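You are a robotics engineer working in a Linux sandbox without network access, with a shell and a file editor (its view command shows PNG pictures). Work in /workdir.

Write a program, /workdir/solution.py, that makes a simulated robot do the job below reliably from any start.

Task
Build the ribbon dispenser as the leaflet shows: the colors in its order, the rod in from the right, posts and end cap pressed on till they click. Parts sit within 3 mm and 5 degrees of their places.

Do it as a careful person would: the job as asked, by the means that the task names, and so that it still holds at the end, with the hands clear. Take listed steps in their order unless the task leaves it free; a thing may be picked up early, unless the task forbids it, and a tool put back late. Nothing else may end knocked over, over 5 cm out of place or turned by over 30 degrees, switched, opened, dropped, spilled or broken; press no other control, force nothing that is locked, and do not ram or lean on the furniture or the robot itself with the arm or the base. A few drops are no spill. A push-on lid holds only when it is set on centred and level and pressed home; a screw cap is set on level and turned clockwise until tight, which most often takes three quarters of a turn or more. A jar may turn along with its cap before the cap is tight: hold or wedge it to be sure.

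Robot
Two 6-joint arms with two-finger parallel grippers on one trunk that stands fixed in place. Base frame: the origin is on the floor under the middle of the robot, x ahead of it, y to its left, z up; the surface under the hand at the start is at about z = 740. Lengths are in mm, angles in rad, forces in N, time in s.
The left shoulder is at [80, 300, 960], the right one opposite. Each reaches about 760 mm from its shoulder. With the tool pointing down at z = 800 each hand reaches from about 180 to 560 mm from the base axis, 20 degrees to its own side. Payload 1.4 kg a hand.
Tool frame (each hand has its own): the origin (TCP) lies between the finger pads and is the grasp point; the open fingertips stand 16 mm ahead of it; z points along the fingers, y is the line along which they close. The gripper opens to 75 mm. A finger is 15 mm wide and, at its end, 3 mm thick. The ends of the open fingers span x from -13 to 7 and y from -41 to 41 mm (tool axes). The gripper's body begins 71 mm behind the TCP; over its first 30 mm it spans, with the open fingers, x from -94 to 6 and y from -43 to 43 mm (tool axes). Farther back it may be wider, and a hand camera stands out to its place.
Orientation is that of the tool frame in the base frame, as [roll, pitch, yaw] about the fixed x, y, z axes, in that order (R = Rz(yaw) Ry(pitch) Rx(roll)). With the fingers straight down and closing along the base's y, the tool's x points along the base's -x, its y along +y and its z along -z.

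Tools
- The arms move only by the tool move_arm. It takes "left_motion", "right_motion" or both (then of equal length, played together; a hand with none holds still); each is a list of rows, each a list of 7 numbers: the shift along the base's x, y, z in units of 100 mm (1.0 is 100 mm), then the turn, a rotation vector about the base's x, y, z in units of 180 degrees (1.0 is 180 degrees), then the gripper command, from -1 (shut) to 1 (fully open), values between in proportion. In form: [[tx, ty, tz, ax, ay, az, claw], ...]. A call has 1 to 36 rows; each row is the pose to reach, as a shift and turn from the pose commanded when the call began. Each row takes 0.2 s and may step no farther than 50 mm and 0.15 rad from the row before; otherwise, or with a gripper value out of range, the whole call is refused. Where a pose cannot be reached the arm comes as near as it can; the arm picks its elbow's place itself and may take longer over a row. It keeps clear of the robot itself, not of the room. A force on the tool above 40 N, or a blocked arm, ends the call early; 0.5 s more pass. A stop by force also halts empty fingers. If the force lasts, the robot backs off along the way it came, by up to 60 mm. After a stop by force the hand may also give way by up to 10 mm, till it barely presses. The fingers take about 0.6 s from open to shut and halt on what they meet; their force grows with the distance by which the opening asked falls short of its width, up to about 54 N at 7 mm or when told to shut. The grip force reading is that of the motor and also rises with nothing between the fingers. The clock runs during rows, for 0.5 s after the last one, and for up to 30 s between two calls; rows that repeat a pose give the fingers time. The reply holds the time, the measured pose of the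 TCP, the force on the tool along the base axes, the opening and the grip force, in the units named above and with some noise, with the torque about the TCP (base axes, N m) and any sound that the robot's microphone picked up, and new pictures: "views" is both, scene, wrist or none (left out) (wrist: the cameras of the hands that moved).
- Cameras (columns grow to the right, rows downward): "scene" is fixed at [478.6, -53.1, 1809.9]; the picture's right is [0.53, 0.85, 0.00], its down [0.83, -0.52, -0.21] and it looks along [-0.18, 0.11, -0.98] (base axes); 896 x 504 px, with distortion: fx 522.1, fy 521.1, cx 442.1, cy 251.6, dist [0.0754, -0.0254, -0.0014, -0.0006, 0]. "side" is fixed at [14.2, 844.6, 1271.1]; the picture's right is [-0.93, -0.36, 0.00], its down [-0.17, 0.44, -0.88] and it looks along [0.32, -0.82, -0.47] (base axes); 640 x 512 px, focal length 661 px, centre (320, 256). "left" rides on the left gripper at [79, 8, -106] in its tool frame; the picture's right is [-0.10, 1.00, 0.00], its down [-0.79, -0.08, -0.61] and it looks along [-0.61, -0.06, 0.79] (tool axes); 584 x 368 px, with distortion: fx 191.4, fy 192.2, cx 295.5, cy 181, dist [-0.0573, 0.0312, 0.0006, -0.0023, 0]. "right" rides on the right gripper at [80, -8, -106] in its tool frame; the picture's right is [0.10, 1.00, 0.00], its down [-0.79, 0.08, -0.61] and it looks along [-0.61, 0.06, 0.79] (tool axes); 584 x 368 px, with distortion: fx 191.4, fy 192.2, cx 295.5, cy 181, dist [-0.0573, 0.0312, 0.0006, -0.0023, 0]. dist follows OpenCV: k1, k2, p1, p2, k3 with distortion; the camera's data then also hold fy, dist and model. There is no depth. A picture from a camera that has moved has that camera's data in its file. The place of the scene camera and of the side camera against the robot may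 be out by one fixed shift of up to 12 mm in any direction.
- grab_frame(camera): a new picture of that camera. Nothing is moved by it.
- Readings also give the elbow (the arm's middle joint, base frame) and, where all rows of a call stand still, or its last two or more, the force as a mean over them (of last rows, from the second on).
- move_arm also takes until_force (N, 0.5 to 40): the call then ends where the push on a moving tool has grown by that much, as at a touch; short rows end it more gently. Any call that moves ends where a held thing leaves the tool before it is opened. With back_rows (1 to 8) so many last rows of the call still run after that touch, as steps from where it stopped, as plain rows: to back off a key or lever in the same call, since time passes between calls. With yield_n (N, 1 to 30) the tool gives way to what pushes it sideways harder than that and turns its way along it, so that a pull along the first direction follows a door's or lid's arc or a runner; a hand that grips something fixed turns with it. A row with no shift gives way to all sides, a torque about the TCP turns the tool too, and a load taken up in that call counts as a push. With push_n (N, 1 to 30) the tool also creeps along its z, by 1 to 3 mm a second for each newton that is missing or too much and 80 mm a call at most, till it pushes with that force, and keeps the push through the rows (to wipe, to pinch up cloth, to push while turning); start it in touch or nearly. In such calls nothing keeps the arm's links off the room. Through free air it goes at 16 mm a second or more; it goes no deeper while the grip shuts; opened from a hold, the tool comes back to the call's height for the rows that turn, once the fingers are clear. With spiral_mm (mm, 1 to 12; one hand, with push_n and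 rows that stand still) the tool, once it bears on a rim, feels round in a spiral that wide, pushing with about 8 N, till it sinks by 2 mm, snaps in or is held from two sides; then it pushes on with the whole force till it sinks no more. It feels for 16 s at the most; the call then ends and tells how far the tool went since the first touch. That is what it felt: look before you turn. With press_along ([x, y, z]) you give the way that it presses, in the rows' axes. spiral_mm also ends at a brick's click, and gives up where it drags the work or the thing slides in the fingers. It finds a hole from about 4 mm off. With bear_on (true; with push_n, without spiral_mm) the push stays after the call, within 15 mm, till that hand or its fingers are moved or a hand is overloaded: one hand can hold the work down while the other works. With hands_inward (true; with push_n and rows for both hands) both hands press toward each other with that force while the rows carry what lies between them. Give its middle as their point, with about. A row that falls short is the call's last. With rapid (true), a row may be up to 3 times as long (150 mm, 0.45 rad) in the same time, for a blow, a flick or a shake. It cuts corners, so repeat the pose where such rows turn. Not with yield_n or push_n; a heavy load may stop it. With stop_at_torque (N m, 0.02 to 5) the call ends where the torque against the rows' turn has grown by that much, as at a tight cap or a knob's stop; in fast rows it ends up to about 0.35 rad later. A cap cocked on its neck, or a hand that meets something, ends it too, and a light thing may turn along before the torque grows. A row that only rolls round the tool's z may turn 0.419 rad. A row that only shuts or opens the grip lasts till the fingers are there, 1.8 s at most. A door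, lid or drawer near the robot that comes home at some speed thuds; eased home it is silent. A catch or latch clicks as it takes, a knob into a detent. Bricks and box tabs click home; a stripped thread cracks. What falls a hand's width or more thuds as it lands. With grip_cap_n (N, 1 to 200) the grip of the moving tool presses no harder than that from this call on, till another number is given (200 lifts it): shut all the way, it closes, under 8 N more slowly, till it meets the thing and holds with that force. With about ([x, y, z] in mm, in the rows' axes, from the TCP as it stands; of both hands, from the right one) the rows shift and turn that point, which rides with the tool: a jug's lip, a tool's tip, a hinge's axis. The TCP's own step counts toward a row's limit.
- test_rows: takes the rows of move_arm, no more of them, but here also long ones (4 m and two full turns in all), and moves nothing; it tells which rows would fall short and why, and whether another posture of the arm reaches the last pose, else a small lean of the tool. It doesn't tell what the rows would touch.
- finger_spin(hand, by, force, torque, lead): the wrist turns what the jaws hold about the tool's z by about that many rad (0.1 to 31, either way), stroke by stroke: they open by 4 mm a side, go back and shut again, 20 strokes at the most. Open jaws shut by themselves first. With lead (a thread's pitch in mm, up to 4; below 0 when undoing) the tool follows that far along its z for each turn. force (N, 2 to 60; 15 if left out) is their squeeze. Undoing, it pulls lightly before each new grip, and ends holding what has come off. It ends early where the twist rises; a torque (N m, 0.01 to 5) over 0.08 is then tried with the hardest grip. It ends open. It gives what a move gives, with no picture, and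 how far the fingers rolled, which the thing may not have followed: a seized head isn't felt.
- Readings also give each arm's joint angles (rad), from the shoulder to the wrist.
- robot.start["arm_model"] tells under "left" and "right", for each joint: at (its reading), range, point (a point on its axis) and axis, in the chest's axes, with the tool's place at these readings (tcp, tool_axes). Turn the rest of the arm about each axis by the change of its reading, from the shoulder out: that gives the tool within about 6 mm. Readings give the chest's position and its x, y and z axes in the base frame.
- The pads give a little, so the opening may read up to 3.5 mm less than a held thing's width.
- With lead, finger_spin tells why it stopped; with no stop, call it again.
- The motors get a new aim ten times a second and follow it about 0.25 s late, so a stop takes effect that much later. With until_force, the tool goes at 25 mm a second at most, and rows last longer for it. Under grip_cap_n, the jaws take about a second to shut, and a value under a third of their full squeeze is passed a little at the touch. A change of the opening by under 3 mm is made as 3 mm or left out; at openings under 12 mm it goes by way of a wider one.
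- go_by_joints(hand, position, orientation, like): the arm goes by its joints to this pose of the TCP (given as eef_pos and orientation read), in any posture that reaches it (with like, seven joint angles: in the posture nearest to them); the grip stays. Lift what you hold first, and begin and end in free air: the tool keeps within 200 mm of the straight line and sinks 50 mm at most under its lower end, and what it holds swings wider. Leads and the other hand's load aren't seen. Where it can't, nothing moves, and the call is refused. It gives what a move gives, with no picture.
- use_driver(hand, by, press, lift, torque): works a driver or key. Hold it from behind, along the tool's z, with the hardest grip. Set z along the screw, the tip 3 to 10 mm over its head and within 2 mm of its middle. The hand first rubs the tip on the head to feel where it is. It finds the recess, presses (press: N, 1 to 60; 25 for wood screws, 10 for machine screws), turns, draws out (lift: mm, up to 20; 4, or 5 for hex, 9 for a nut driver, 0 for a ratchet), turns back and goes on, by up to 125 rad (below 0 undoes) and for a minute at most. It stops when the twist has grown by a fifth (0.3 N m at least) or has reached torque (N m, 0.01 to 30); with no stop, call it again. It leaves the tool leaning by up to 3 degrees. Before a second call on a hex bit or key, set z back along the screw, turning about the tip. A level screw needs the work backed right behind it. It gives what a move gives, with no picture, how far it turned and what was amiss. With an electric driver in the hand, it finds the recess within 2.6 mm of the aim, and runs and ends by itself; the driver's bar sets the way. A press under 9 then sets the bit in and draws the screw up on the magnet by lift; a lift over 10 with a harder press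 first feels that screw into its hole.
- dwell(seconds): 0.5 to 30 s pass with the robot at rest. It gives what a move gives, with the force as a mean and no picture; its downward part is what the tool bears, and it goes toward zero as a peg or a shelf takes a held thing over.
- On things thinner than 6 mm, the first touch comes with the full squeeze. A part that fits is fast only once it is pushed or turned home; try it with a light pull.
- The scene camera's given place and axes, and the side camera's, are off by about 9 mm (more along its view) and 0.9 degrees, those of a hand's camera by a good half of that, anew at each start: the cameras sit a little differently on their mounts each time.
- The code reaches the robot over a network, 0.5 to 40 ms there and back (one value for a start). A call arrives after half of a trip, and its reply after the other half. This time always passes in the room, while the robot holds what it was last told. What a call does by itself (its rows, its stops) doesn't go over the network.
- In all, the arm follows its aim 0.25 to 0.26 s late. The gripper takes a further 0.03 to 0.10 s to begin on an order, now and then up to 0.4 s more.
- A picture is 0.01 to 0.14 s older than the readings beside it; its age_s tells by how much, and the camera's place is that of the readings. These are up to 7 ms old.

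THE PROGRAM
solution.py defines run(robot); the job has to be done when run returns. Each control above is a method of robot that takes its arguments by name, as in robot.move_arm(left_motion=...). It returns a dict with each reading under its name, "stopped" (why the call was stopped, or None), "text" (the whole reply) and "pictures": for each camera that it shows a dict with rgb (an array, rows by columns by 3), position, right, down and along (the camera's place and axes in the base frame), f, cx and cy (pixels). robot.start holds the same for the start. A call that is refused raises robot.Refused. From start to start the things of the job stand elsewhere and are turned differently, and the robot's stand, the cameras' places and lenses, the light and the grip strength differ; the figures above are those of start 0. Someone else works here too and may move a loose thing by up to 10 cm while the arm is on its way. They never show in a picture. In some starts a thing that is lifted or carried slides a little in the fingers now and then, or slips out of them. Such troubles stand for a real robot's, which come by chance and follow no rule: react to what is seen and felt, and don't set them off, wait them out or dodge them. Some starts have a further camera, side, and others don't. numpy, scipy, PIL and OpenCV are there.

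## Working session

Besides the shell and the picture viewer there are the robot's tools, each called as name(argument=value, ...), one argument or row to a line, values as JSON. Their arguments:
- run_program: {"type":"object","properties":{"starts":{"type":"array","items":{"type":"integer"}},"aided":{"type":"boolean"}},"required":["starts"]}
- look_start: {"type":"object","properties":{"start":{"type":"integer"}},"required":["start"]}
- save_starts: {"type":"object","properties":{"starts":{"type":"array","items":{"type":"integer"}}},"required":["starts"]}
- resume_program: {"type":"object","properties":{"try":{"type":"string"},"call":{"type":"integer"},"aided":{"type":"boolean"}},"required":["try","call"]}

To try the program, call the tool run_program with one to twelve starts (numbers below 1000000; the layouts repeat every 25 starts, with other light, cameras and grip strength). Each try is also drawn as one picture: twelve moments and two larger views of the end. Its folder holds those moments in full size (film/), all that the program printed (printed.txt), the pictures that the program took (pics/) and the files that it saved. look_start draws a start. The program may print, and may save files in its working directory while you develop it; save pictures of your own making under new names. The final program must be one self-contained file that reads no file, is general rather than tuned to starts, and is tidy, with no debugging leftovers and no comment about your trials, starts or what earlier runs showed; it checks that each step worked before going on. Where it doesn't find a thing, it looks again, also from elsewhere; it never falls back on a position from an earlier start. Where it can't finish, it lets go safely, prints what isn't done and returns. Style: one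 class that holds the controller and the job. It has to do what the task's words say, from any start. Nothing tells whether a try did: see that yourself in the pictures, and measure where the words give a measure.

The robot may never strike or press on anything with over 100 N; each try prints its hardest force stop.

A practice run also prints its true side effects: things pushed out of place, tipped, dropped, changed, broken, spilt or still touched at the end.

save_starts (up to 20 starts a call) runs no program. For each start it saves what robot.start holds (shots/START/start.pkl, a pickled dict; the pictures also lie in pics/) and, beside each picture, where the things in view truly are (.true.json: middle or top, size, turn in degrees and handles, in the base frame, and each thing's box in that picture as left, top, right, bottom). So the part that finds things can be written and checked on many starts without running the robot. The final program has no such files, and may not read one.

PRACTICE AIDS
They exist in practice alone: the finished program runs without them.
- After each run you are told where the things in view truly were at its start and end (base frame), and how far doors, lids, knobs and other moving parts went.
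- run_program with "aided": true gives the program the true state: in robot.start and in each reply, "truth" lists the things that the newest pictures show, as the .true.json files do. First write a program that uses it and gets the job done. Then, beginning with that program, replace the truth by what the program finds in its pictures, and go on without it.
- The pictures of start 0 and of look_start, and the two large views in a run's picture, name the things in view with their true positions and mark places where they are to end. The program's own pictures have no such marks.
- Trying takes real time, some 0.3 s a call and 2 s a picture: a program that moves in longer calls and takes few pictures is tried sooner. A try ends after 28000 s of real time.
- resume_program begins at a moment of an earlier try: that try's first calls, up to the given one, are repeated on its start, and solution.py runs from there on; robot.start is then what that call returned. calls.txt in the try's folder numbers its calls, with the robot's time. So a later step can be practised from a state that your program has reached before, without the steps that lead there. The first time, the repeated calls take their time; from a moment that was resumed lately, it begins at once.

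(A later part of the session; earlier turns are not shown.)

View /workdir/tmp/a.png

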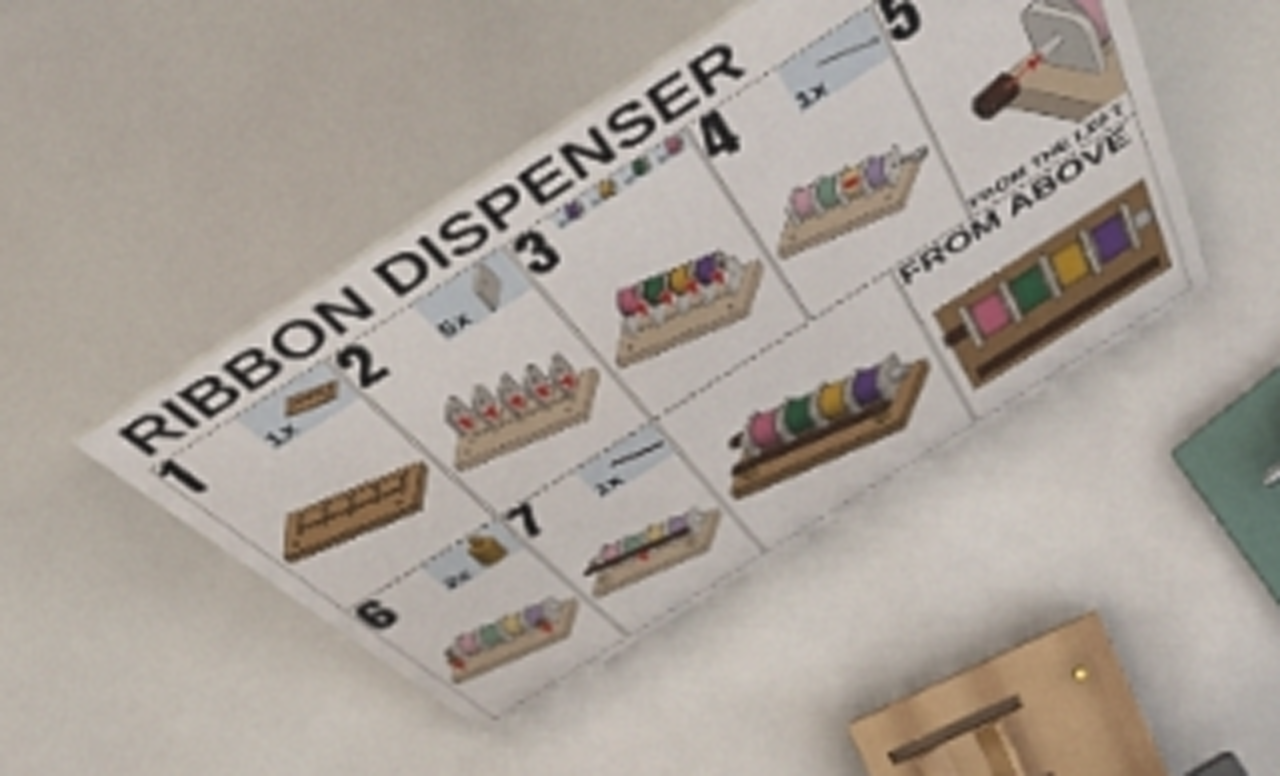

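View /workdir/tmp/b.png

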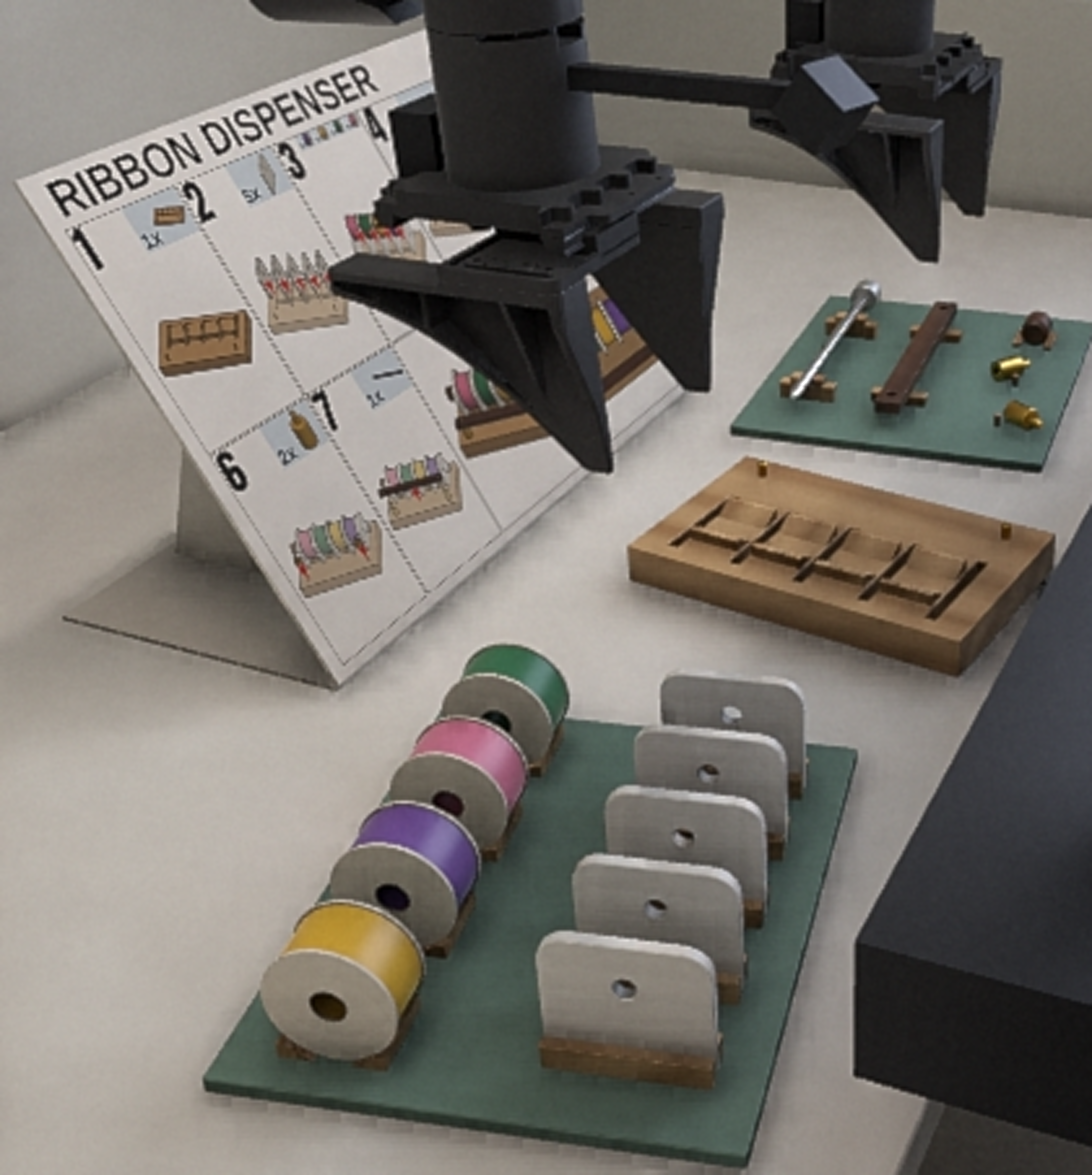

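```bash
cd /workdir; python3 - <<'E'
import cv2,numpy as np
for k in range(0,2):
    ims=[cv2.imread(f'shots/{s}/pics/000_scene.png') for s in range(1+6*k,7+6*k)]
    cv2.imwrite(f'tmp/m{k}.png',np.vstack([np.hstack(ims[i:i+2]) for i in (0,2,4)]))
E
```

```text
(no output)
```

View /workdir/tmp/m0.png

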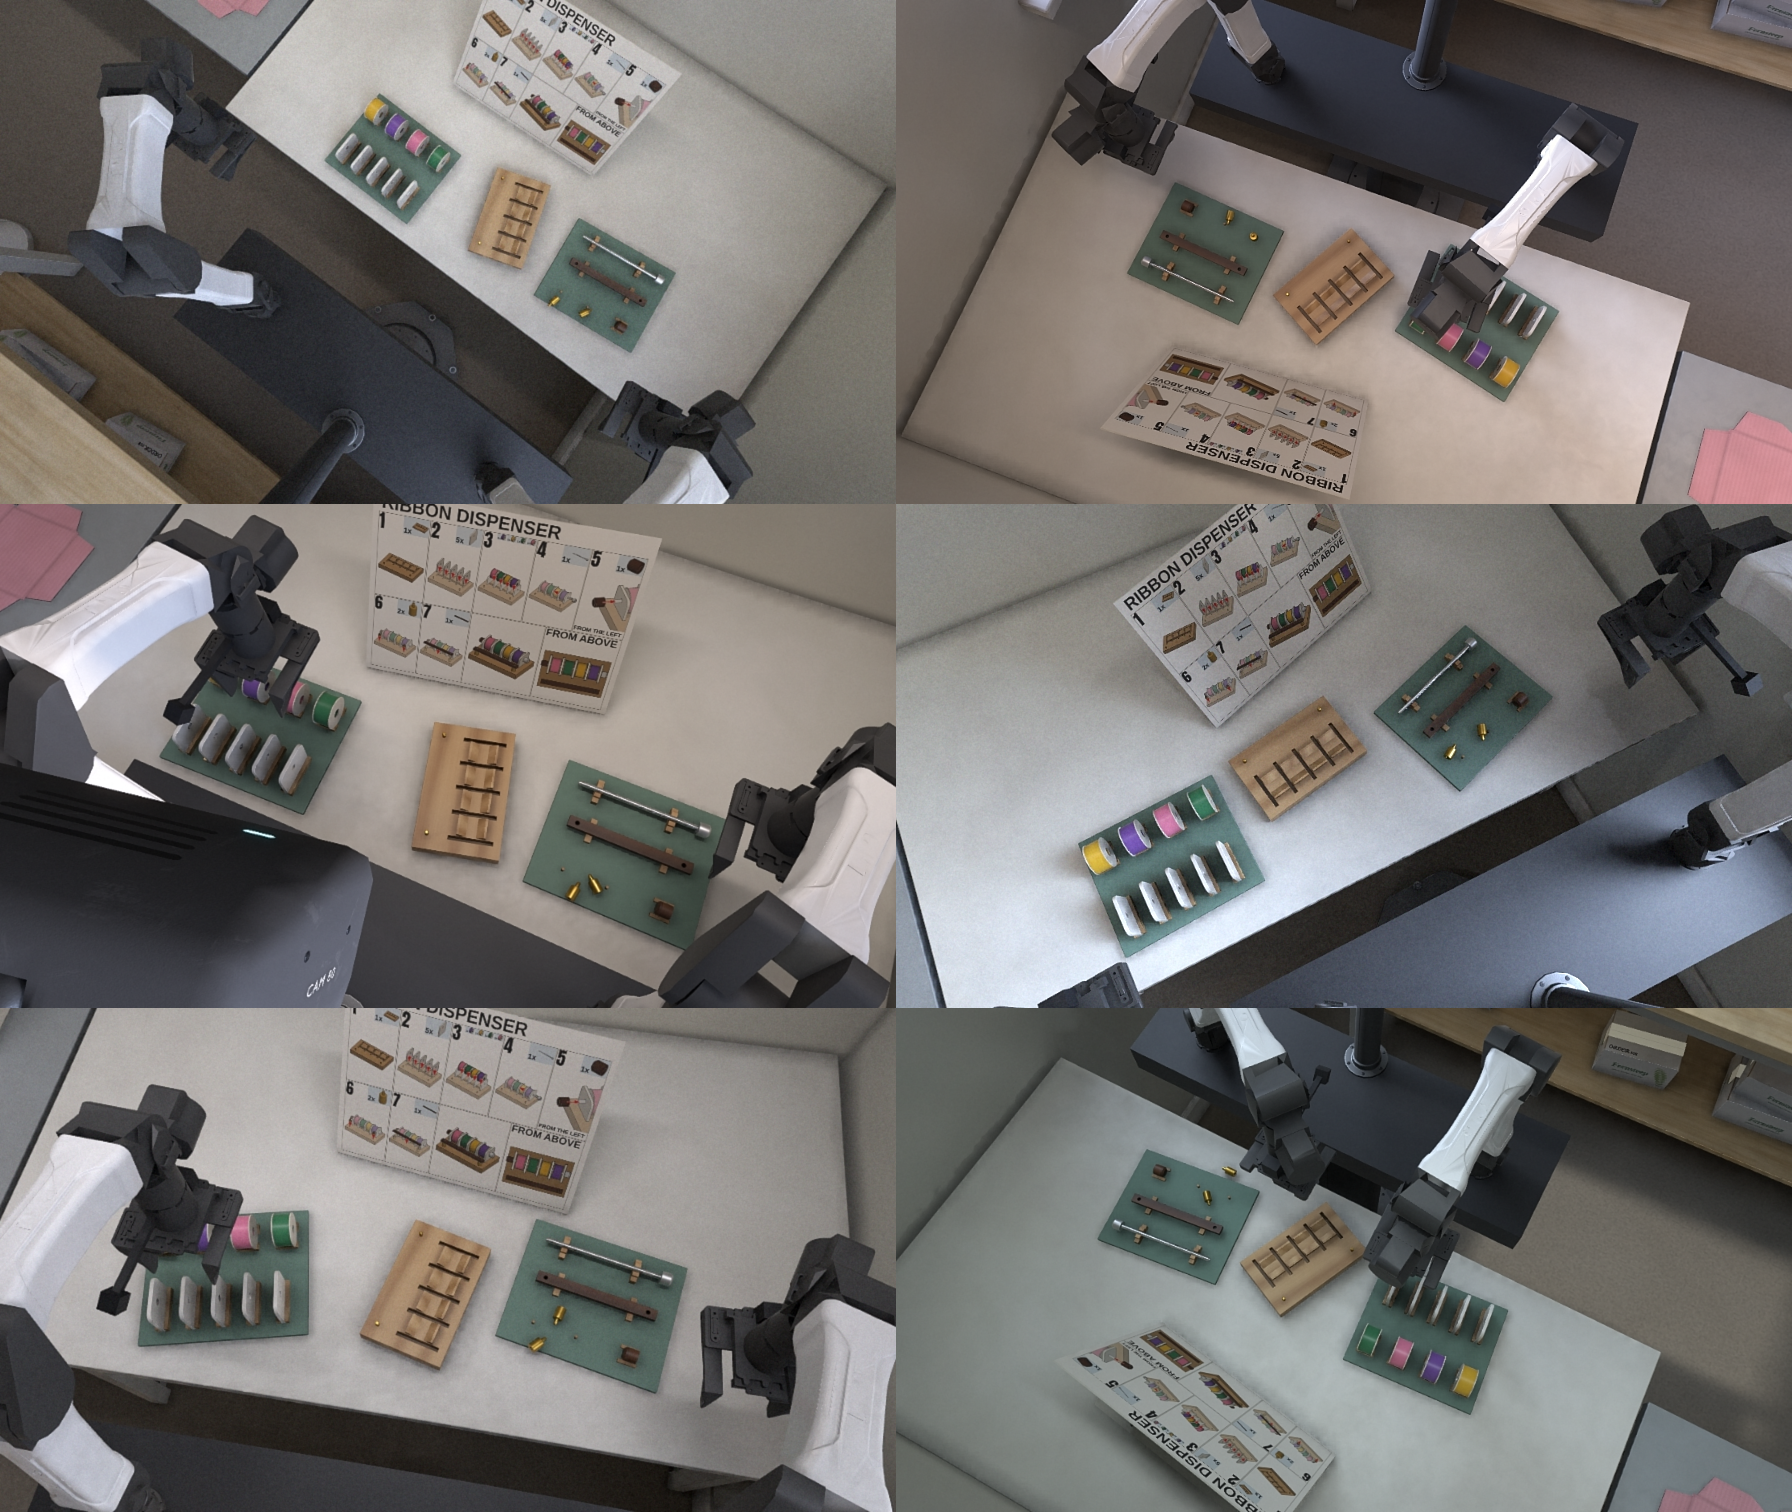

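View /workdir/tmp/m1.png

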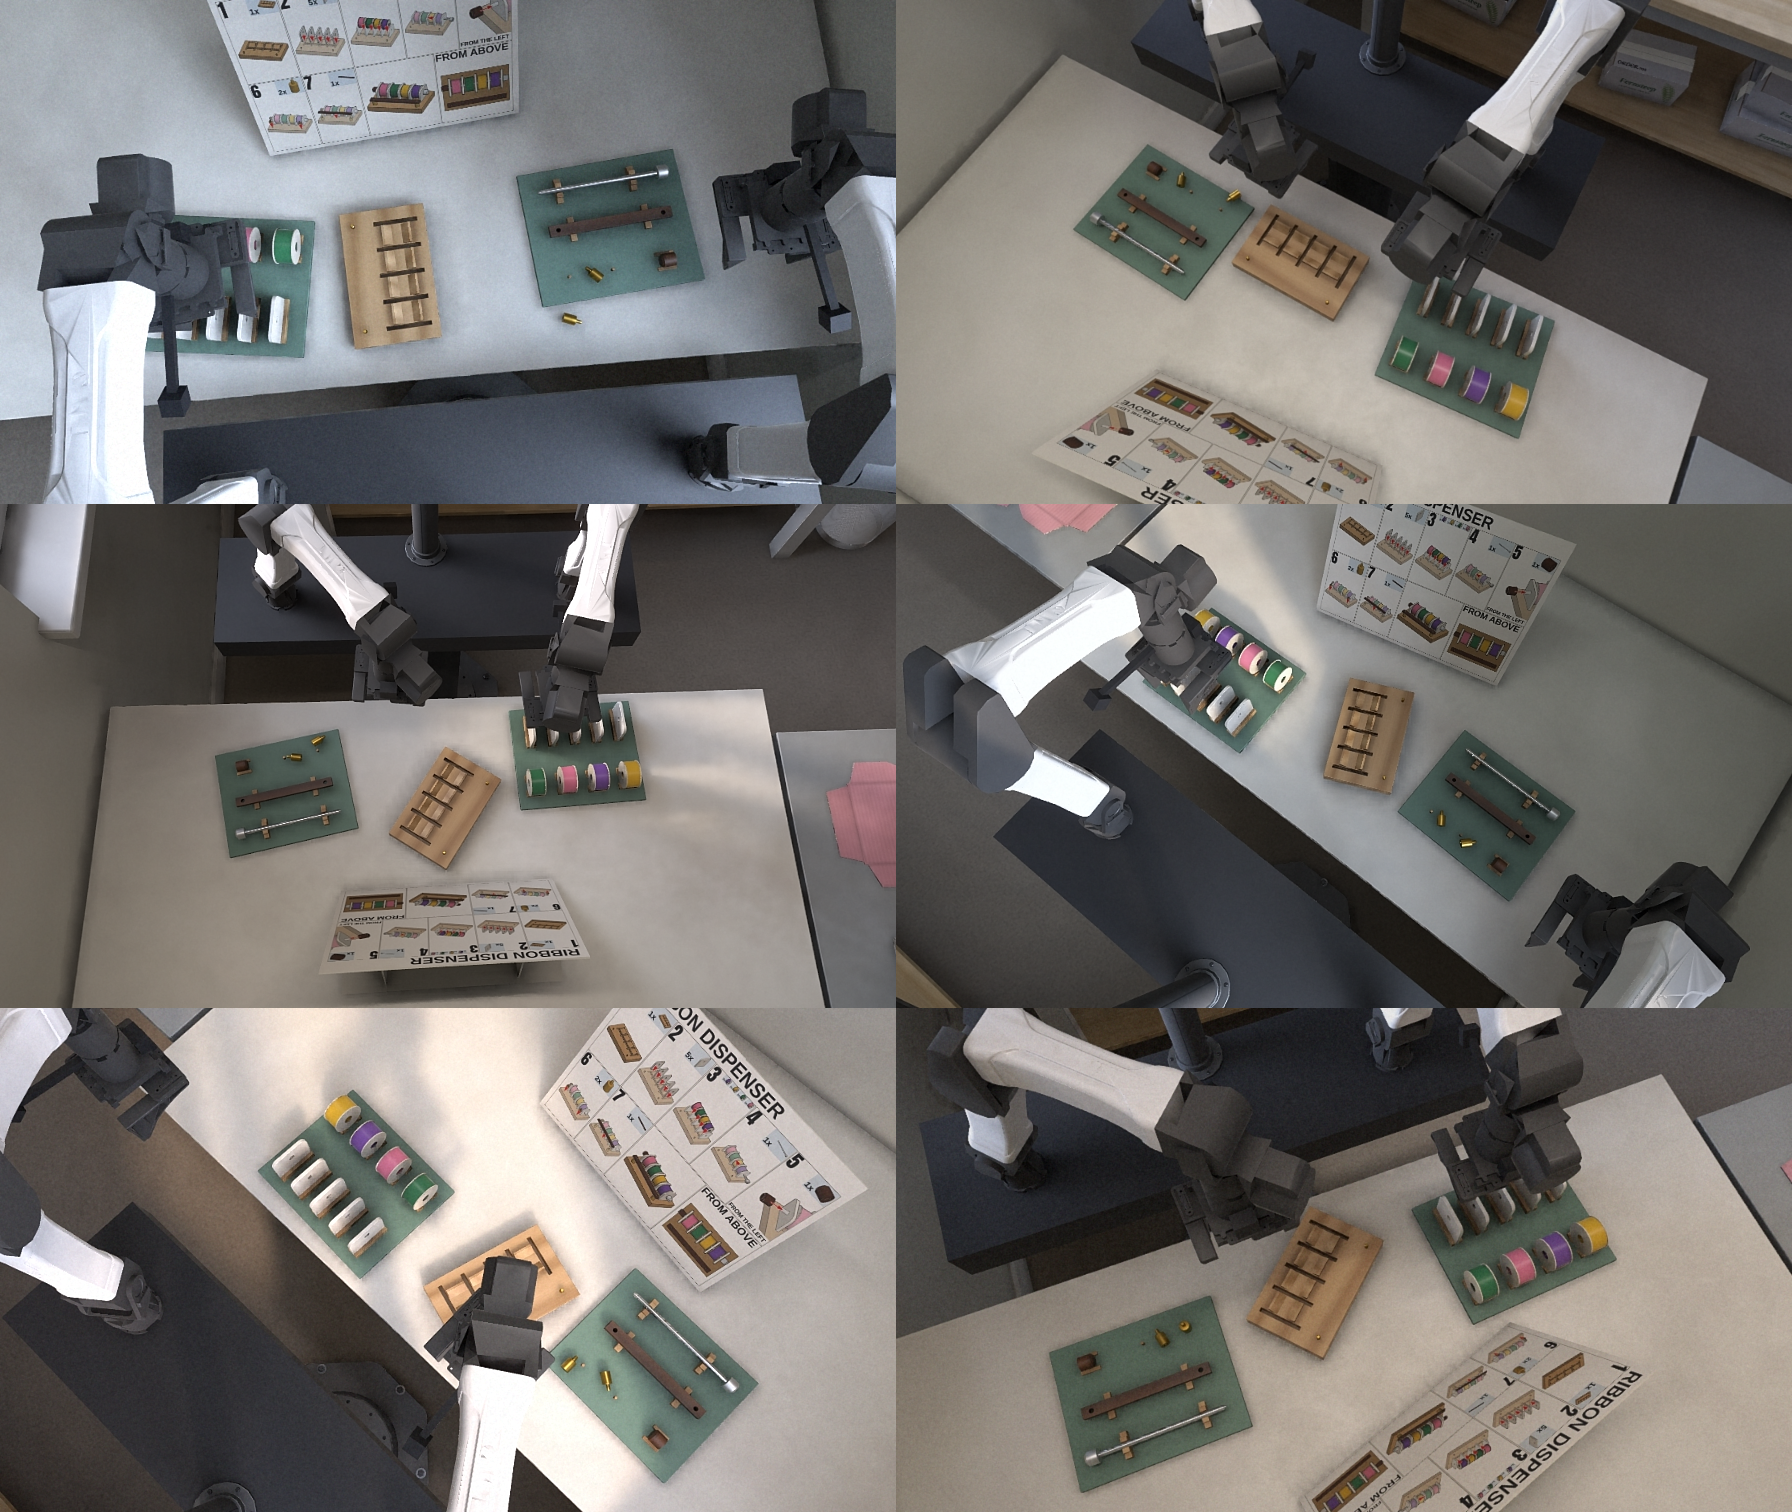

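```bash
cd /workdir; cat > kin.py <<'E'
import numpy as np, pickle
from scipy.spatial.transform import Rotation as Rot
def rv(v): return Rot.from_rotvec(v).as_matrix()
def T(R=np.eye(3),p=(0,0,0)):
    M=np.eye(4);M[:3,:3]=R;M[:3,3]=p;return M
J=[0,1,3,4,5,6]
class Arm:
    def __init__(s,start,side):
        m=start['arm_model'][side]
        s.at=np.array(m['at'])[J];s.rng=np.array(m['range'])[J]
        s.pt=np.array(m['point'])[J]+[0,0,960];s.ax=np.array(m['axis'])[J]
        s.ax/=np.linalg.norm(s.ax,axis=1)[:,None]
        R=np.array(m['tool_axes']).T
        u,_,v=np.linalg.svd(R)
        s.T0=T(u@v,np.array(m['tcp'])+[0,0,960])
    def fk(s,q,full=False):
        M=np.eye(4);pts=[];axs=[]
        for i in range(6):
            pts.append(M[:3,:3]@s.pt[i]+M[:3,3]);axs.append(M[:3,:3]@s.ax[i])
            R=rv(s.ax[i]*(q[i]-s.at[i]));M=M@T(R,s.pt[i]-R@s.pt[i])
        M=M@s.T0
        return (M,np.array(pts),np.array(axs)) if full else M
E
python3 - <<'E'
import sys;sys.path.insert(0,'/workdir')
from kin import *
np.set_printoptions(precision=3,suppress=True,linewidth=150)
for n in (0,1,4):
  st=pickle.load(open(f'/workdir/shots/{n}/start.pkl','rb'))
  for side in('left','right'):
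    a=Arm(st,side)
    M,p,ax=a.fk(np.array([0,0,np.pi/2,0,np.pi/2,0]),True)
    print(n,side);print(np.hstack([p,ax]));print(M[:3])
for n in range(25):
  st=pickle.load(open(f'/workdir/shots/{n}/start.pkl','rb'))
  P=st['pictures']
  print(n,P['scene']['position'],P['scene']['along'],P['scene']['f'],P['scene']['rgb'].shape[:2],'|',P['side']['position'],P['side']['f'],'|',P['left']['f'],P['right']['f'],P['left']['rgb'].shape[:2],P['left']['dist'][:2])
E
```

```text
0 left
[[  60.     300.     919.1      0.       0.      -1.   ]
 [  80.006  299.98   960.       0.       1.       0.   ]
 [  79.988  299.944 1223.957    0.       1.      -0.   ]
 [ 324.947  299.986 1283.988    0.       1.      -0.   ]
 [ 398.858  299.95  1323.494   -0.       0.       1.   ]
 [ 434.248  299.957 1284.08    -1.       0.      -0.   ]]
[[   0.       0.       1.     565.222]
 [   0.       1.      -0.     299.948]
 [  -1.       0.       0.    1240.102]]
0 right
[[  60.    -300.     919.1      0.       0.       1.   ]
 [  79.981 -299.968  960.      -0.       1.       0.   ]
 [  80.051 -299.973 1224.051   -0.       1.      -0.   ]
 [ 324.984 -299.994 1284.021   -0.       1.      -0.   ]
 [ 399.015 -299.984 1323.521   -0.      -0.      -1.   ]
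 [ 434.285 -299.976 1284.072    1.       0.      -0.   ]]
[[  -0.      -0.       1.     565.322]
 [   0.       1.       0.    -300.005]
 [  -1.       0.      -0.    1240.081]]
1 left
[[  60.     300.     919.1      0.       0.      -1.   ]
 [  79.972  299.966  960.      -0.       1.       0.   ]
 [  79.995  299.973 1224.02    -0.       1.      -0.   ]
 [ 325.002  300.053 1283.993   -0.       1.      -0.   ]
 [ 398.958  299.988 1323.461   -0.      -0.       1.   ]
 [ 434.306  300.    1283.978   -1.      -0.       0.   ]]
[[   0.      -0.       1.     565.319]
 [   0.       1.       0.     300.011]
 [  -1.       0.       0.    1239.988]]
1 right
[[  60.    -300.     919.1      0.       0.       1.   ]
 [  80.045 -299.991  960.      -0.       1.       0.   ]
 [  80.049 -299.947 1223.992   -0.       1.       0.   ]
 [ 325.039 -299.95  1283.981   -0.       1.       0.   ]
 [ 398.999 -299.987 1323.447   -0.      -0.      -1.   ]
 [ 434.344 -299.992 1284.006    1.      -0.      -0.   ]]
[[  -0.       0.       1.     565.347]
 [   0.       1.      -0.    -299.946]
 [  -1.       0.      -0.    1239.96 ]]
4 left
[[  60.     300.     919.1      0.       0.      -1.   ]
 [  80.014  299.959  960.      -0.       1.       0.   ]
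 [  80.048  299.963 1223.96    -0.       1.       0.   ]
 [ 325.036  300.038 1283.967   -0.       1.       0.   ]
 [ 399.037  299.993 1323.484    0.       0.       1.   ]
 [ 434.339  299.983 1283.927   -1.      -0.       0.   ]]
[[  -0.      -0.       1.     565.333]
 [   0.       1.       0.     300.07 ]
 [  -1.       0.      -0.    1239.872]]
4 right
[[  60.    -300.     919.1      0.       0.       1.   ]
 [  80.026 -299.971  960.       0.       1.       0.   ]
 [  79.974 -299.966 1223.981    0.       1.       0.   ]
 [ 325.02  -300.009 1283.965    0.       1.       0.   ]
 [ 398.955 -299.989 1323.422   -0.       0.      -1.   ]
 [ 434.323 -300.028 1283.974    1.      -0.      -0.   ]]
[[  -0.       0.       1.     565.279]
 [   0.       1.      -0.    -300.041]
 [  -1.       0.      -0.    1239.916]]
0 [ 478.6  -53.1 1809.9] [-0.179  0.112 -0.977] 522.1 (504, 896) | [  14.2  844.6 1271.1] 661.4 | 191.4 191.4 (368, 584) [-0.057  0.031]
1 [ 284.4  -10.8 1857.7] [ 0.092  0.069 -0.993] 456.5 (504, 896) | [ 280.3  912.9 1239.7] 703.4 | 191.4 191.4 (368, 584) [-0.057  0.031]
2 [ 595.5   53.1 2141.5] [-0.17  -0.061 -0.984] 668.9 (504, 896) | [-997.8 2083.3 2027.3] 703.4 | 191.4 191.4 (368, 584) [-0.057  0.031]
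3 [   2.3 -110.8 1770.3] [ 0.339  0.152 -0.928] 668.9 (504, 896) | [ 530.6  842.5 1229.4] 665.9 | 191.4 191.4 (368, 584) [-0.057  0.031]
4 [ 156.5  227.9 1812.4] [ 0.287 -0.137 -0.948] 592.3 (504, 896) | [-689.4  641.2 1256.3] 703.4 | 191.4 191.4 (368, 584) [-0.057  0.031]
5 [  97.8  -75.3 1773.4] [ 0.382  0.064 -0.922] 668.9 (504, 896) | [ 166.   883.2 1067.6] 703.4 | 191.4 191.4 (368, 584) [-0.057  0.031]
6 [ 727.   328.6 2055.4] [-0.281 -0.154 -0.947] 668.9 (504, 896) | [ 175.9  910.5 1104.4] 631.0 | 191.4 191.4 (368, 584) [-0.057  0.031]
7 [ 189.8   33.8 1796.3] [ 0.184 -0.02  -0.983] 665.4 (504, 896) | [  -2.8  829.4 1190.5] 652.0 | 191.4 191.4 (368, 584) [-0.057  0.031]
8 [ 645.2  260.6 1757.6] [-0.307 -0.17  -0.936] 571.2 (504, 896) | [  25.3  879.1 1199.7] 653.2 | 191.4 191.4 (368, 584) [-0.057  0.031]
9 [ 788.4   -1.1 2102.3] [-0.287  0.009 -0.958] 668.9 (504, 896) | [ 181.1  852.3 1163.3] 663.3 | 191.4 191.4 (368, 584) [-0.057  0.031]
10 [ 178.2  -98.6 1763.3] [ 0.223  0.168 -0.96 ] 521.6 (504, 896) | [ 820.3  787.4 1184.4] 581.6 | 191.4 191.4 (368, 584) [-0.057  0.031]
11 [ 266.  -113.5 1840.5] [ 0.161  0.154 -0.975] 668.9 (504, 896) | [-198.1 -584.4 1248.4] 518.4 | 191.4 191.4 (368, 584) [-0.057  0.031]
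12 [ 662.4    2.4 1774.1] [-0.301  0.108 -0.947] 656.8 (504, 896) | [-408.5  478.9 1191.3] 630.9 | 191.4 191.4 (368, 584) [-0.057  0.031]
13 [ 412.6  -74.1 1868.8] [-0.021  0.134 -0.991] 391.5 (504, 896) | [ -97.8  799.9 1212.5] 703.4 | 191.4 191.4 (368, 584) [-0.057  0.031]
14 [ 237.5  459.6 2138.8] [ 0.056 -0.187 -0.981] 668.9 (504, 896) | [  10.2 1005.9 1145.9] 679.8 | 191.4 191.4 (368, 584) [-0.057  0.031]
15 [ 222.6   77.6 1826.6] [ 0.156  0.1   -0.983] 531.2 (504, 896) | [-182.4 1205.1 1226.5] 703.4 | 191.4 191.4 (368, 584) [-0.057  0.031]
16 [ 135.9 -256.8 1782.6] [ 0.207  0.284 -0.936] 527.0 (504, 896) | [  13.5  781.  1191.3] 676.6 | 191.4 191.4 (368, 584) [-0.057  0.031]
17 [ 488.7 -124.8 1860.7] [-0.001  0.148 -0.989] 507.6 (504, 896) | [ 102.4 1248.6 1139. ] 703.4 | 191.4 191.4 (368, 584) [-0.057  0.031]
18 [ 154.4  -29.6 1813.3] [ 0.243  0.124 -0.962] 572.8 (504, 896) | [ 282.8  920.1 1186.5] 623.2 | 191.4 191.4 (368, 584) [-0.057  0.031]
19 [ 249.9  158.5 1866.6] [ 0.193 -0.132 -0.972] 523.0 (504, 896) | [-248.9  608.7 1238. ] 589.8 | 191.4 191.4 (368, 584) [-0.057  0.031]
20 [ 664.1  438.4 1756.9] [-0.265 -0.174 -0.949] 660.9 (504, 896) | [ 193.2 1042.9 1159.7] 669.2 | 191.4 191.4 (368, 584) [-0.057  0.031]
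21 [ 601.1  -53.3 1754.2] [-0.354  0.054 -0.934] 575.9 (504, 896) | [-163.3  654.2 1284.5] 703.4 | 191.4 191.4 (368, 584) [-0.057  0.031]
22 [  51.7    4.1 1780.2] [ 0.347 -0.062 -0.936] 579.0 (504, 896) | [  71.8  873.8 1059.3] 703.4 | 191.4 191.4 (368, 584) [-0.057  0.031]
23 [  97.   -82.  1798.5] [ 0.173  0.196 -0.965] 558.0 (504, 896) | [  32.4  922.6 1090.5] 685.4 | 191.4 191.4 (368, 584) [-0.057  0.031]
24 [ 219.4  454.2 2082.5] [ 0.181 -0.258 -0.949] 640.1 (504, 896) | [  46.7  765.5 1240. ] 703.4 | 191.4 191.4 (368, 584) [-0.057  0.031]
```

```bash
cd /workdir; cat > explib.py <<'E'
import numpy as np, pickle, time, os
from scipy.spatial.transform import Rotation as Rot
np.set_printoptions(precision=2,suppress=True,linewidth=170)
def rv(v): return Rot.from_rotvec(v).as_matrix()
def lg(R): return Rot.from_matrix(R).as_rotvec()
def T(R=np.eye(3),p=(0,0,0)):
    M=np.eye(4);M[:3,:3]=R;M[:3,3]=p;return M
DOWN=np.diag([-1.,1,-1])
def ori(yaw=0,lean=0,leandir=None):
    """tool down, turned by yaw; fingers leaning by lean toward leandir (deg)"""
    if leandir is None: leandir=yaw
    a=np.radians(leandir)
    return rv(np.radians(lean)*np.array([np.sin(a),-np.cos(a),0]))@rv([0,0,np.radians(yaw)])@DOWN
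class X:
    def __init__(s,robot):
        s.r=robot;s.last=robot.start;s.log=[('start',robot.start)];s.grip={'left':1.,'right':1.}
        s.cmd={h:s.pose(h) for h in('left','right')}
    def pose(s,h,r=None):
        r=r or s.last
        return T(Rot.from_euler('xyz',r[h+'_orientation']).as_matrix(),r[h+'_eef_pos'])
    def rec(s,tag,r):
        r=dict(r);r['cmd']={h:s.cmd[h].copy() for h in s.cmd}
        s.log.append((tag,r))
        if 'left_eef_pos' in r: s.last=r
        return r
    def go(s,h,M,grip=None,step=30,astep=0.12,hold=0,tag='',**kw):
        C=s.cmd[h];dp=M[:3,3]-C[:3,3];dr=lg(M[:3,:3]@C[:3,:3].T)
        n=int(max(1,np.ceil(np.linalg.norm(dp)/step),np.ceil(np.linalg.norm(dr)/astep)))
        if grip is not None:s.grip[h]=grip
        rows=[[*(dp*k/n/100),*(dr*k/n/np.pi),s.grip[h]] for k in list(range(1,n+1))+[n]*hold]
        rows=[[float(x) for x in r] for r in rows]
        kw.setdefault('views','none')
        r=s.r.move_arm(**{h+'_motion':rows},**kw)
        s.cmd[h]=M.copy()
        r=s.rec(tag,r)
        P=s.pose(h)
        print(tag,h,'t',r['time_s'],'err',P[:3,3]-M[:3,3],np.degrees(lg(P[:3,:3]@M[:3,:3].T)),'F',r[h+'_contact_force'],'w',r[h+'_grip_width'],r[h+'_grip_force'],r['stopped'] or '')
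        return r
    def grab(s,c,tag=''):
        return s.rec(tag,s.r.grab_frame(camera=c))
    def save(s):
        pickle.dump(s.log,open('log.pkl','wb'))
    def truth(s,name):
        return [t for t in (s.r.start['truth']) if name in t['name']]
E
cat > e1.py <<'E'
def run(robot):
    x=X(robot)
    print(robot.start.keys()); print(robot.start.get('truth')); print(os.getcwd(),os.listdir('.'),os.cpu_count())
    t=time.process_time();a=np.random.rand(1000,1000);a@a;print('mm',time.process_time()-t)
    try:
        r=x.go('right',T(ori(0,20),[330,-270,900]),views='both',tag='r0'); print(r['text']); print(r.keys())
        r=x.grab('right');print(r.keys(), r['text'])
        r=x.grab('side');print(r.keys(), r['text'])
        x.go('right',T(ori(0,0),[400,-270,830]),views='wrist',tag='r1')
        x.go('right',T(ori(0,0),[340,-250,800]),views='wrist',tag='r2')
        x.go('right',T(ori(0,0),[340,-340,800]),views='wrist',tag='r3')
        x.go('right',T(ori(0,0),[480,-200,800]),views='wrist',tag='r4')
        x.go('right',T(ori(0,0),[480,-330,800]),views='wrist',tag='r5')
        x.go('right',T(ori(70,0),[310,-320,800]),views='wrist',tag='r6')
        x.go('right',T(ori(0,0),[310,-320,830]),tag='r6b')
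        x.go('right',T(ori(-80,0),[310,-370,800]),views='wrist',tag='r7')
        x.go('right',T(ori(0,0),[330,-270,900]),tag='r8')
        x.go('right',T(ori(0,0),[380,20,850]),views='both',tag='r9')
        x.go('right',T(ori(0,0),[320,20,800]),views='wrist',tag='r10')
        x.go('right',T(ori(0,0),[400,20,800]),views='wrist',tag='r11')
        x.go('right',T(ori(80,0),[330,50,800]),views='both',tag='r12')
        x.go('right',T(ori(80,0),[330,100,850]),views='wrist',tag='r13')
        x.go('right',T(ori(0,0),[330,-270,950]),tag='r14')
        x.go('left',T(ori(11,0),[330,330,860]),views='wrist',tag='l1')
        x.go('left',T(ori(11,0),[430,330,850]),views='wrist',tag='l2')
        x.go('left',T(ori(-79,20),[290,400,860]),views='both',tag='l3')
        x.go('left',T(ori(-79,20),[380,410,860]),views='wrist',tag='l4')
        for k,g in enumerate((1,0,-1)):
            x.go('left',T(ori(0,0),[250,450,1000]),grip=g,hold=4,views='wrist',tag=f'lg{k}');x.grab('side')
        x.go('left',T(ori(-70,0),[250,500,1000]),grip=0,views='wrist',tag='lg3');x.grab('side')
        x.go('left',T(ori(20,0),[250,500,1000]),grip=0,views='wrist',tag='lg4');x.grab('side')
    finally:
        x.save()
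E
cat explib.py e1.py > solution.py
```

```text
(no output)
```

run_program(
  starts=[0],
  aided=true,
)

```text
start 0: the program ran to its end; ended at 54 s after 32 calls; force stops 0; side effects: none; picture: runs/003_start0/film.png
truly, at the start (base frame, mm): dispenser base middle [324.0, 21.0, 758.0], turned -7.0 degrees; white divider middle [262.0, 417.0, 779.0], turned -79.0 degrees; white divider middle [271.0, 371.0, 779.0], turned -79.0 degrees; white divider middle [280.0, 326.0, 779.0], turned -79.0 degrees; white divider middle [289.0, 281.0, 779.0], turned -79.0 degrees; white divider middle [298.0, 236.0, 779.0], turned -79.0 degrees; pink ribbon spool middle [400.0, 318.0, 776.0], turned 11.0 degrees; green ribbon spool middle [413.0, 255.0, 776.0], turned 11.0 degrees; yellow ribbon spool middle [375.0, 443.0, 776.0], turned 11.0 degrees; purple ribbon spool middle [388.0, 380.0, 776.0], turned 11.0 degrees; spool rod middle [441.0, -265.0, 764.0], turned -174.0 degrees; dark guide bar middle [375.0, -270.0, 760.0], turned -84.0 degrees; rod end cap middle [307.0, -352.0, 759.0], turned 6.0 degrees; brass guide post middle [273.0, -201.0, 756.0], turned 145.0 degrees; brass guide post middle [306.0, -282.0, 756.0], turned -117.0 degrees; spool board middle [334.0, 337.0, 750.0], turned -79.0 degrees
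truly, at the end (base frame, mm): dispenser base middle [324.0, 21.0, 758.0], turned -7.0 degrees; white divider middle [262.0, 417.0, 779.0], turned -79.0 degrees; white divider middle [271.0, 371.0, 779.0], turned -79.0 degrees; white divider middle [280.0, 326.0, 779.0], turned -79.0 degrees; white divider middle [289.0, 281.0, 779.0], turned -79.0 degrees; white divider middle [298.0, 236.0, 779.0], turned -79.0 degrees; pink ribbon spool middle [400.0, 318.0, 776.0], turned 11.0 degrees; green ribbon spool middle [413.0, 255.0, 776.0], turned 11.0 degrees; yellow ribbon spool middle [375.0, 443.0, 776.0], turned 11.0 degrees; purple ribbon spool middle [388.0, 380.0, 776.0], turned 11.0 degrees; spool rod middle [441.0, -265.0, 764.0], turned -174.0 degrees; dark guide bar middle [375.0, -270.0, 760.0], turned -84.0 degrees; rod end cap middle [307.0, -352.0, 759.0], turned 6.0 degrees; brass guide post middle [273.0, -201.0, 756.0], turned 145.0 degrees; brass guide post middle [306.0, -282.0, 756.0], turned -117.0 degrees; rod board middle [370.0, -271.0, 752.0], turned -84.0 degrees
ientation', 'right_contact_force', 'right_torque', 'right_grip_width', 'right_grip_force', 'right_joint angles', 'right_elbow', "right joints allow a turn about the tool's z of", 'chest position', 'chest axes', 'truth', 'pictures', 'cmd'])
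dict_keys(['stopped', 'text', 'taken', 'truth', 'pictures', 'cmd']) taken
dict_keys(['stopped', 'text', 'taken', 'truth', 'pictures', 'cmd']) taken
r1 right t 3.9 err [0.3 0.8 1.8] [-0.32 -0.69 -0.32] F [-2.5, 0.1, 1.1] w 75.0 0.1 
r2 right t 5.0 err [ 1.5 -3.  -2. ] [-0.32  0.29 -0.09] F [0.7, -0.3, -1.2] w 75.0 0.0 
r3 right t 6.2 err [-4.  -1.  -1.7] [-0.38  0.52 -0.2 ] F [0.2, 0.6, -0.9] w 75.0 0.0 
r4 right t 8.1 err [ 1.2 -1.   2.9] [-0.09 -0.74 -0.09] F [-2.0, -0.7, 0.6] w 75.0 0.0 
r5 right t 9.6 err [-1.3 -0.7 -4.3] [-0.38  0.69 -0.32] F [0.1, -0.3, 0.4] w 75.0 0.0 
r6 right t 12.3 err [-1.5 -1.6 -1.9] [-0.08  0.43 -0.64] F [1.0, 0.3, 0.5] w 75.0 0.1 
r6b right t 15.1 err [-2.2  1.6 -1.9] [0.03 0.23 0.21] F [0.2, 0.5, -0.1] w 75.0 0.0 
r7 right t 18.0 err [ 0.8 -0.2  0.6] [-0.13 -0.23  0.61] F [0.1, 0.6, 0.9] w 75.0 0.0 
r8 right t 20.9 err [-0.7 -3.  -2.9] [ 0.09  0.23 -0.38] F [0.0, -1.0, -1.0] w 75.0 0.0 
r9 right t 23.4 err [-0.1 -0.4  4.2] [ 0.72 -0.23  0.21] F [-1.9, -0.9, -0.1] w 75.0 0.0 
r10 right t 24.5 err [ 0.  -1.1 -2. ] [-0.21  0.69  0.09] F [0.5, 1.7, 0.1] w 75.0 0.1 
r11 right t 25.6 err [-1.3  2.3  5.3] [ 0.61 -0.23  0.04] F [-1.9, -1.3, 0.7] w 75.0 0.0 
r12 right t 28.7 err [ 0.  -2.8 -6.5] [-0.61  0.49 -0.5 ] F [1.5, 1.1, -0.5] w 75.0 0.0 
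r13 right t 29.8 err [-0.4 -1.7  2.5] [ 0.75 -0.34  0.02] F [-1.5, -0.6, -0.2] w 75.0 0.1 
r14 right t 32.9 err [ 2.9  0.4 -6.3] [-0.21  0.11  0.49] F [0.9, -0.2, -0.5] w 75.0 0.1 
l1 left t 34.4 err [-0.1 -1.4  5. ] [-0.1 -0.6 -0.6] F [0.5, -0.3, 0.0] w 75.0 0.1 
l2 left t 35.8 err [-0.1  1.4  2.8] [-0.13 -0.43 -0.2 ] F [-1.4, -0.8, 0.3] w 75.0 0.1 
l3 left t 39.2 err [-1.3 -0.3 -0.4] [ 0.42  0.55 -0.04] F [-0.2, -0.3, -1.1] w 75.0 0.0 
l4 left t 40.5 err [-2.1  1.2  0.6] [ 0.62 -0.19 -0.11] F [-0.4, -0.3, -0.2] w 75.0 0.1 
lg0 left t 44.2 err [-0.8 -2.9 -5.9] [-0.72  0.52 -0.37] F [0.1, -0.9, -0.4] w 75.0 0.0 
lg1 left t 46.2 err [-0.7 -2.8 -5.9] [-0.72  0.52 -0.37] F [0.0, -0.4, 0.1] w 38.1 0.0 
lg2 left t 47.9 err [-0.7 -2.8 -5.9] [-0.72  0.52 -0.37] F [-0.4, 0.1, -0.6] w 0.0 42.1 
lg3 left t 50.6 err [ 2.4  0.1 -0.3] [-0.14  0.05  0.18] F [0.9, 0.2, 1.0] w 38.1 0.1 
lg4 left t 54.0 err [ 0.  -2.6 -0.2] [ 0.03  0.01 -0.49] F [1.3, 0.3, -0.2] w 38.1 0.1
```

```bash
cd /workdir; ls runs/003_start0 runs/003_start0/pics | head -120 | tr '\n' ' '; head -c 600 runs/003_start0/printed.txt; echo; grep -v "^\[{" runs/003_start0/printed.txt | sed -n 2,32p | cut -c1-400; head -8 runs/003_start0/calls.txt | cut -c1-300
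```

```text
runs/003_start0: calls.txt film film.png log.pkl pics printed.txt solution.py  runs/003_start0/pics: 000_left.json 000_left.png 000_right.json 000_right.png 000_scene.json 000_scene.png 000_side.json 000_side.png 001_right.json 001_right.png 001_scene.json 001_scene.png 002_right.json 002_right.png 003_side.json 003_side.png 004_right.json 004_right.png 005_right.json 005_right.png 006_right.json 006_right.png 007_right.json 007_right.png 009_right.json 009_right.png 010_right.json 010_right.png 013_right.json 013_right.png 016_right.json 016_right.png 016_scene.json 016_scene.png 017_right.json 017_right.png 018_right.json 018_right.png 019_right.json 019_right.png 019_scene.json 019_scene.png 020_right.json 020_right.png 022_left.json 022_left.png 024_left.json 024_left.png 025_left.json 025_left.png 025_scene.json 025_scene.png 026_left.json 026_left.png 027_left.json 027_left.png 029_side.json 029_side.png 030_left.json 030_left.png 031_side.json 031_side.png 032_left.json 032_left.png 033_side.json 033_side.png 034_left.json 034_left.png 036_side.json 036_side.png 037_left.json 037_left.png 038_side.json 038_side.png dict_keys(['stopped', 'text', 'time_s', 'left_eef_pos', 'left_orientation', 'left_contact_force', 'left_torque', 'left_grip_width', 'left_grip_force', 'left_joint angles', 'left_elbow', 'right_eef_pos', 'right_orientation', 'right_contact_force', 'right_torque', 'right_grip_width', 'right_grip_force', 'right_joint angles', 'right_elbow', 'chest position', 'chest axes', 'truth', 'pictures', 'arm_model'])
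[{'name': 'dispenser base', 'centre': [324.0, 21.0, 758.0], 'size': [216.0, 136.0, 36.0], 'yaw': -7.0, 'tilt': 0, 'foot_top_z': [740.0, 776.0]}, {'name': 'white divider', 'centre': [262.0, 417.
/workdir/runs/003_start0 ['.link', 'solution.py', 'printed.txt', 'pics'] 2
mm 0.03605984000000001
r0 right t 2.6 err [ 0.4  0.  -0.6] [-0.09  0.29 -0.35] F [0.8, 0.7, 0.0] w 75.0 0.0 
time_s: 2.6
left_eef_pos: [298.1, 307.3, 986.6]
left_orientation: [-3.14, 0.004, 3.129]
left_contact_force: [-1.0, 0.4, -0.2]
left_torque: [0.0, -0.03, -0.01]
left_grip_width: 75.0
left_grip_force: 0.0
left_joint angles: [-0.026, 0.035, 0.0, 1.763, 1.34, 1.567, -0.038]
left_elbow: [89.1, 300.8, 1224.0]
right_eef_pos: [330.4, -270.0, 899.4]
right_orientation: [-3.14, 0.344, 3.136]
right_contact_force: [0.8, 0.7, 0.0]
right_torque: [0.0, -0.03, -0.01]
right_grip_width: 75.0
right_grip_force: 0.0
right_joint angles: [0.119, -0.098, 0.0, 2.241, 0.656, 1.614, 0.117]
right_elbow: [53.8, -300.9, 1223.1]
right joints allow a turn about the tool's z of: [2.094, -2.269]
chest position: [-0.1, -0.1, 959.9]
chest axes: [[1.0, 0.0, 0.0], [0.0, 1.0, 0.0], [0.0, 0.0, 1.0]]
dict_keys(['stopped', 'text', 'time_s', 'left_eef_pos', 'left_orientation', 'left_contact_force', 'left_torque', 'left_grip_width', 'left_grip_force', 'left_joint angles', 'left_elbow', 'right_eef_pos', 'right_orientation', 'right_contact_force', 'right_torque', 'right_grip_width', 'right_grip_force', 'right_joint angles', 'right_elbow', "right joints allow a turn about the tool's z of", 'chest po
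dict_keys(['stopped', 'text', 'taken', 'truth', 'pictures', 'cmd']) taken
dict_keys(['stopped', 'text', 'taken', 'truth', 'pictures', 'cmd']) taken
r1 right t 3.9 err [0.3 0.8 1.8] [-0.32 -0.69 -0.32] F [-2.5, 0.1, 1.1] w 75.0 0.1 
r2 right t 5.0 err [ 1.5 -3.  -2. ] [-0.32  0.29 -0.09] F [0.7, -0.3, -1.2] w 75.0 0.0 
r3 right t 6.2 err [-4.  -1.  -1.7] [-0.38  0.52 -0.2 ] F [0.2, 0.6, -0.9] w 75.0 0.0 
r4 right t 8.1 err [ 1.2 -1.   2.9] [-0.09 -0.74 -0.09] F [-2.0, -0.7, 0.6] w 75.0 0.0 
r5 right t 9.6 err [-1.3 -0.7 -4.3] [-0.38  0.69 -0.32] F [0.1, -0.3, 0.4] w 75.0 0.0 
1 2.6 s move_arm
2 2.6 s grab_frame
3 2.6 s grab_frame
4 3.9 s move_arm
5 5.0 s move_arm
6 6.2 s move_arm
7 8.1 s move_arm
8 9.6 s move_arm
```

```bash
cd /workdir; cat > mont.py <<'E'
import sys,cv2,numpy as np
def mont(ims,cols,out,s=1):
    ims=[cv2.imread(i) if isinstance(i,str) else i for i in ims]
    if s!=1: ims=[cv2.resize(i,None,fx=s,fy=s,interpolation=cv2.INTER_CUBIC if s>1 else cv2.INTER_AREA) for i in ims]
    h=max(i.shape[0] for i in ims);w=max(i.shape[1] for i in ims)
    ims=[cv2.copyMakeBorder(i,0,h-i.shape[0],0,w-i.shape[1],cv2.BORDER_CONSTANT) for i in ims]
    while len(ims)%cols: ims.append(np.zeros_like(ims[0]))
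    cv2.imwrite(out,np.vstack([np.hstack(ims[i:i+cols]) for i in range(0,len(ims),cols)]))
if __name__=='__main__':
    mont(sys.argv[4:],int(sys.argv[1]),sys.argv[3],float(sys.argv[2]))
E
cd runs/003_start0/pics; python3 ../../../mont.py 2 1.6 ../../../tmp/a.png 004_right.png 005_right.png 006_right.png 007_right.png 010_right.png 013_right.png;  python3 ../../../mont.py 2 1.6 ../../../tmp/b.png 016_right.png 017_right.png 019_right.png 022_left.png 024_left.png 026_left.png
```

```text
(no output)
```

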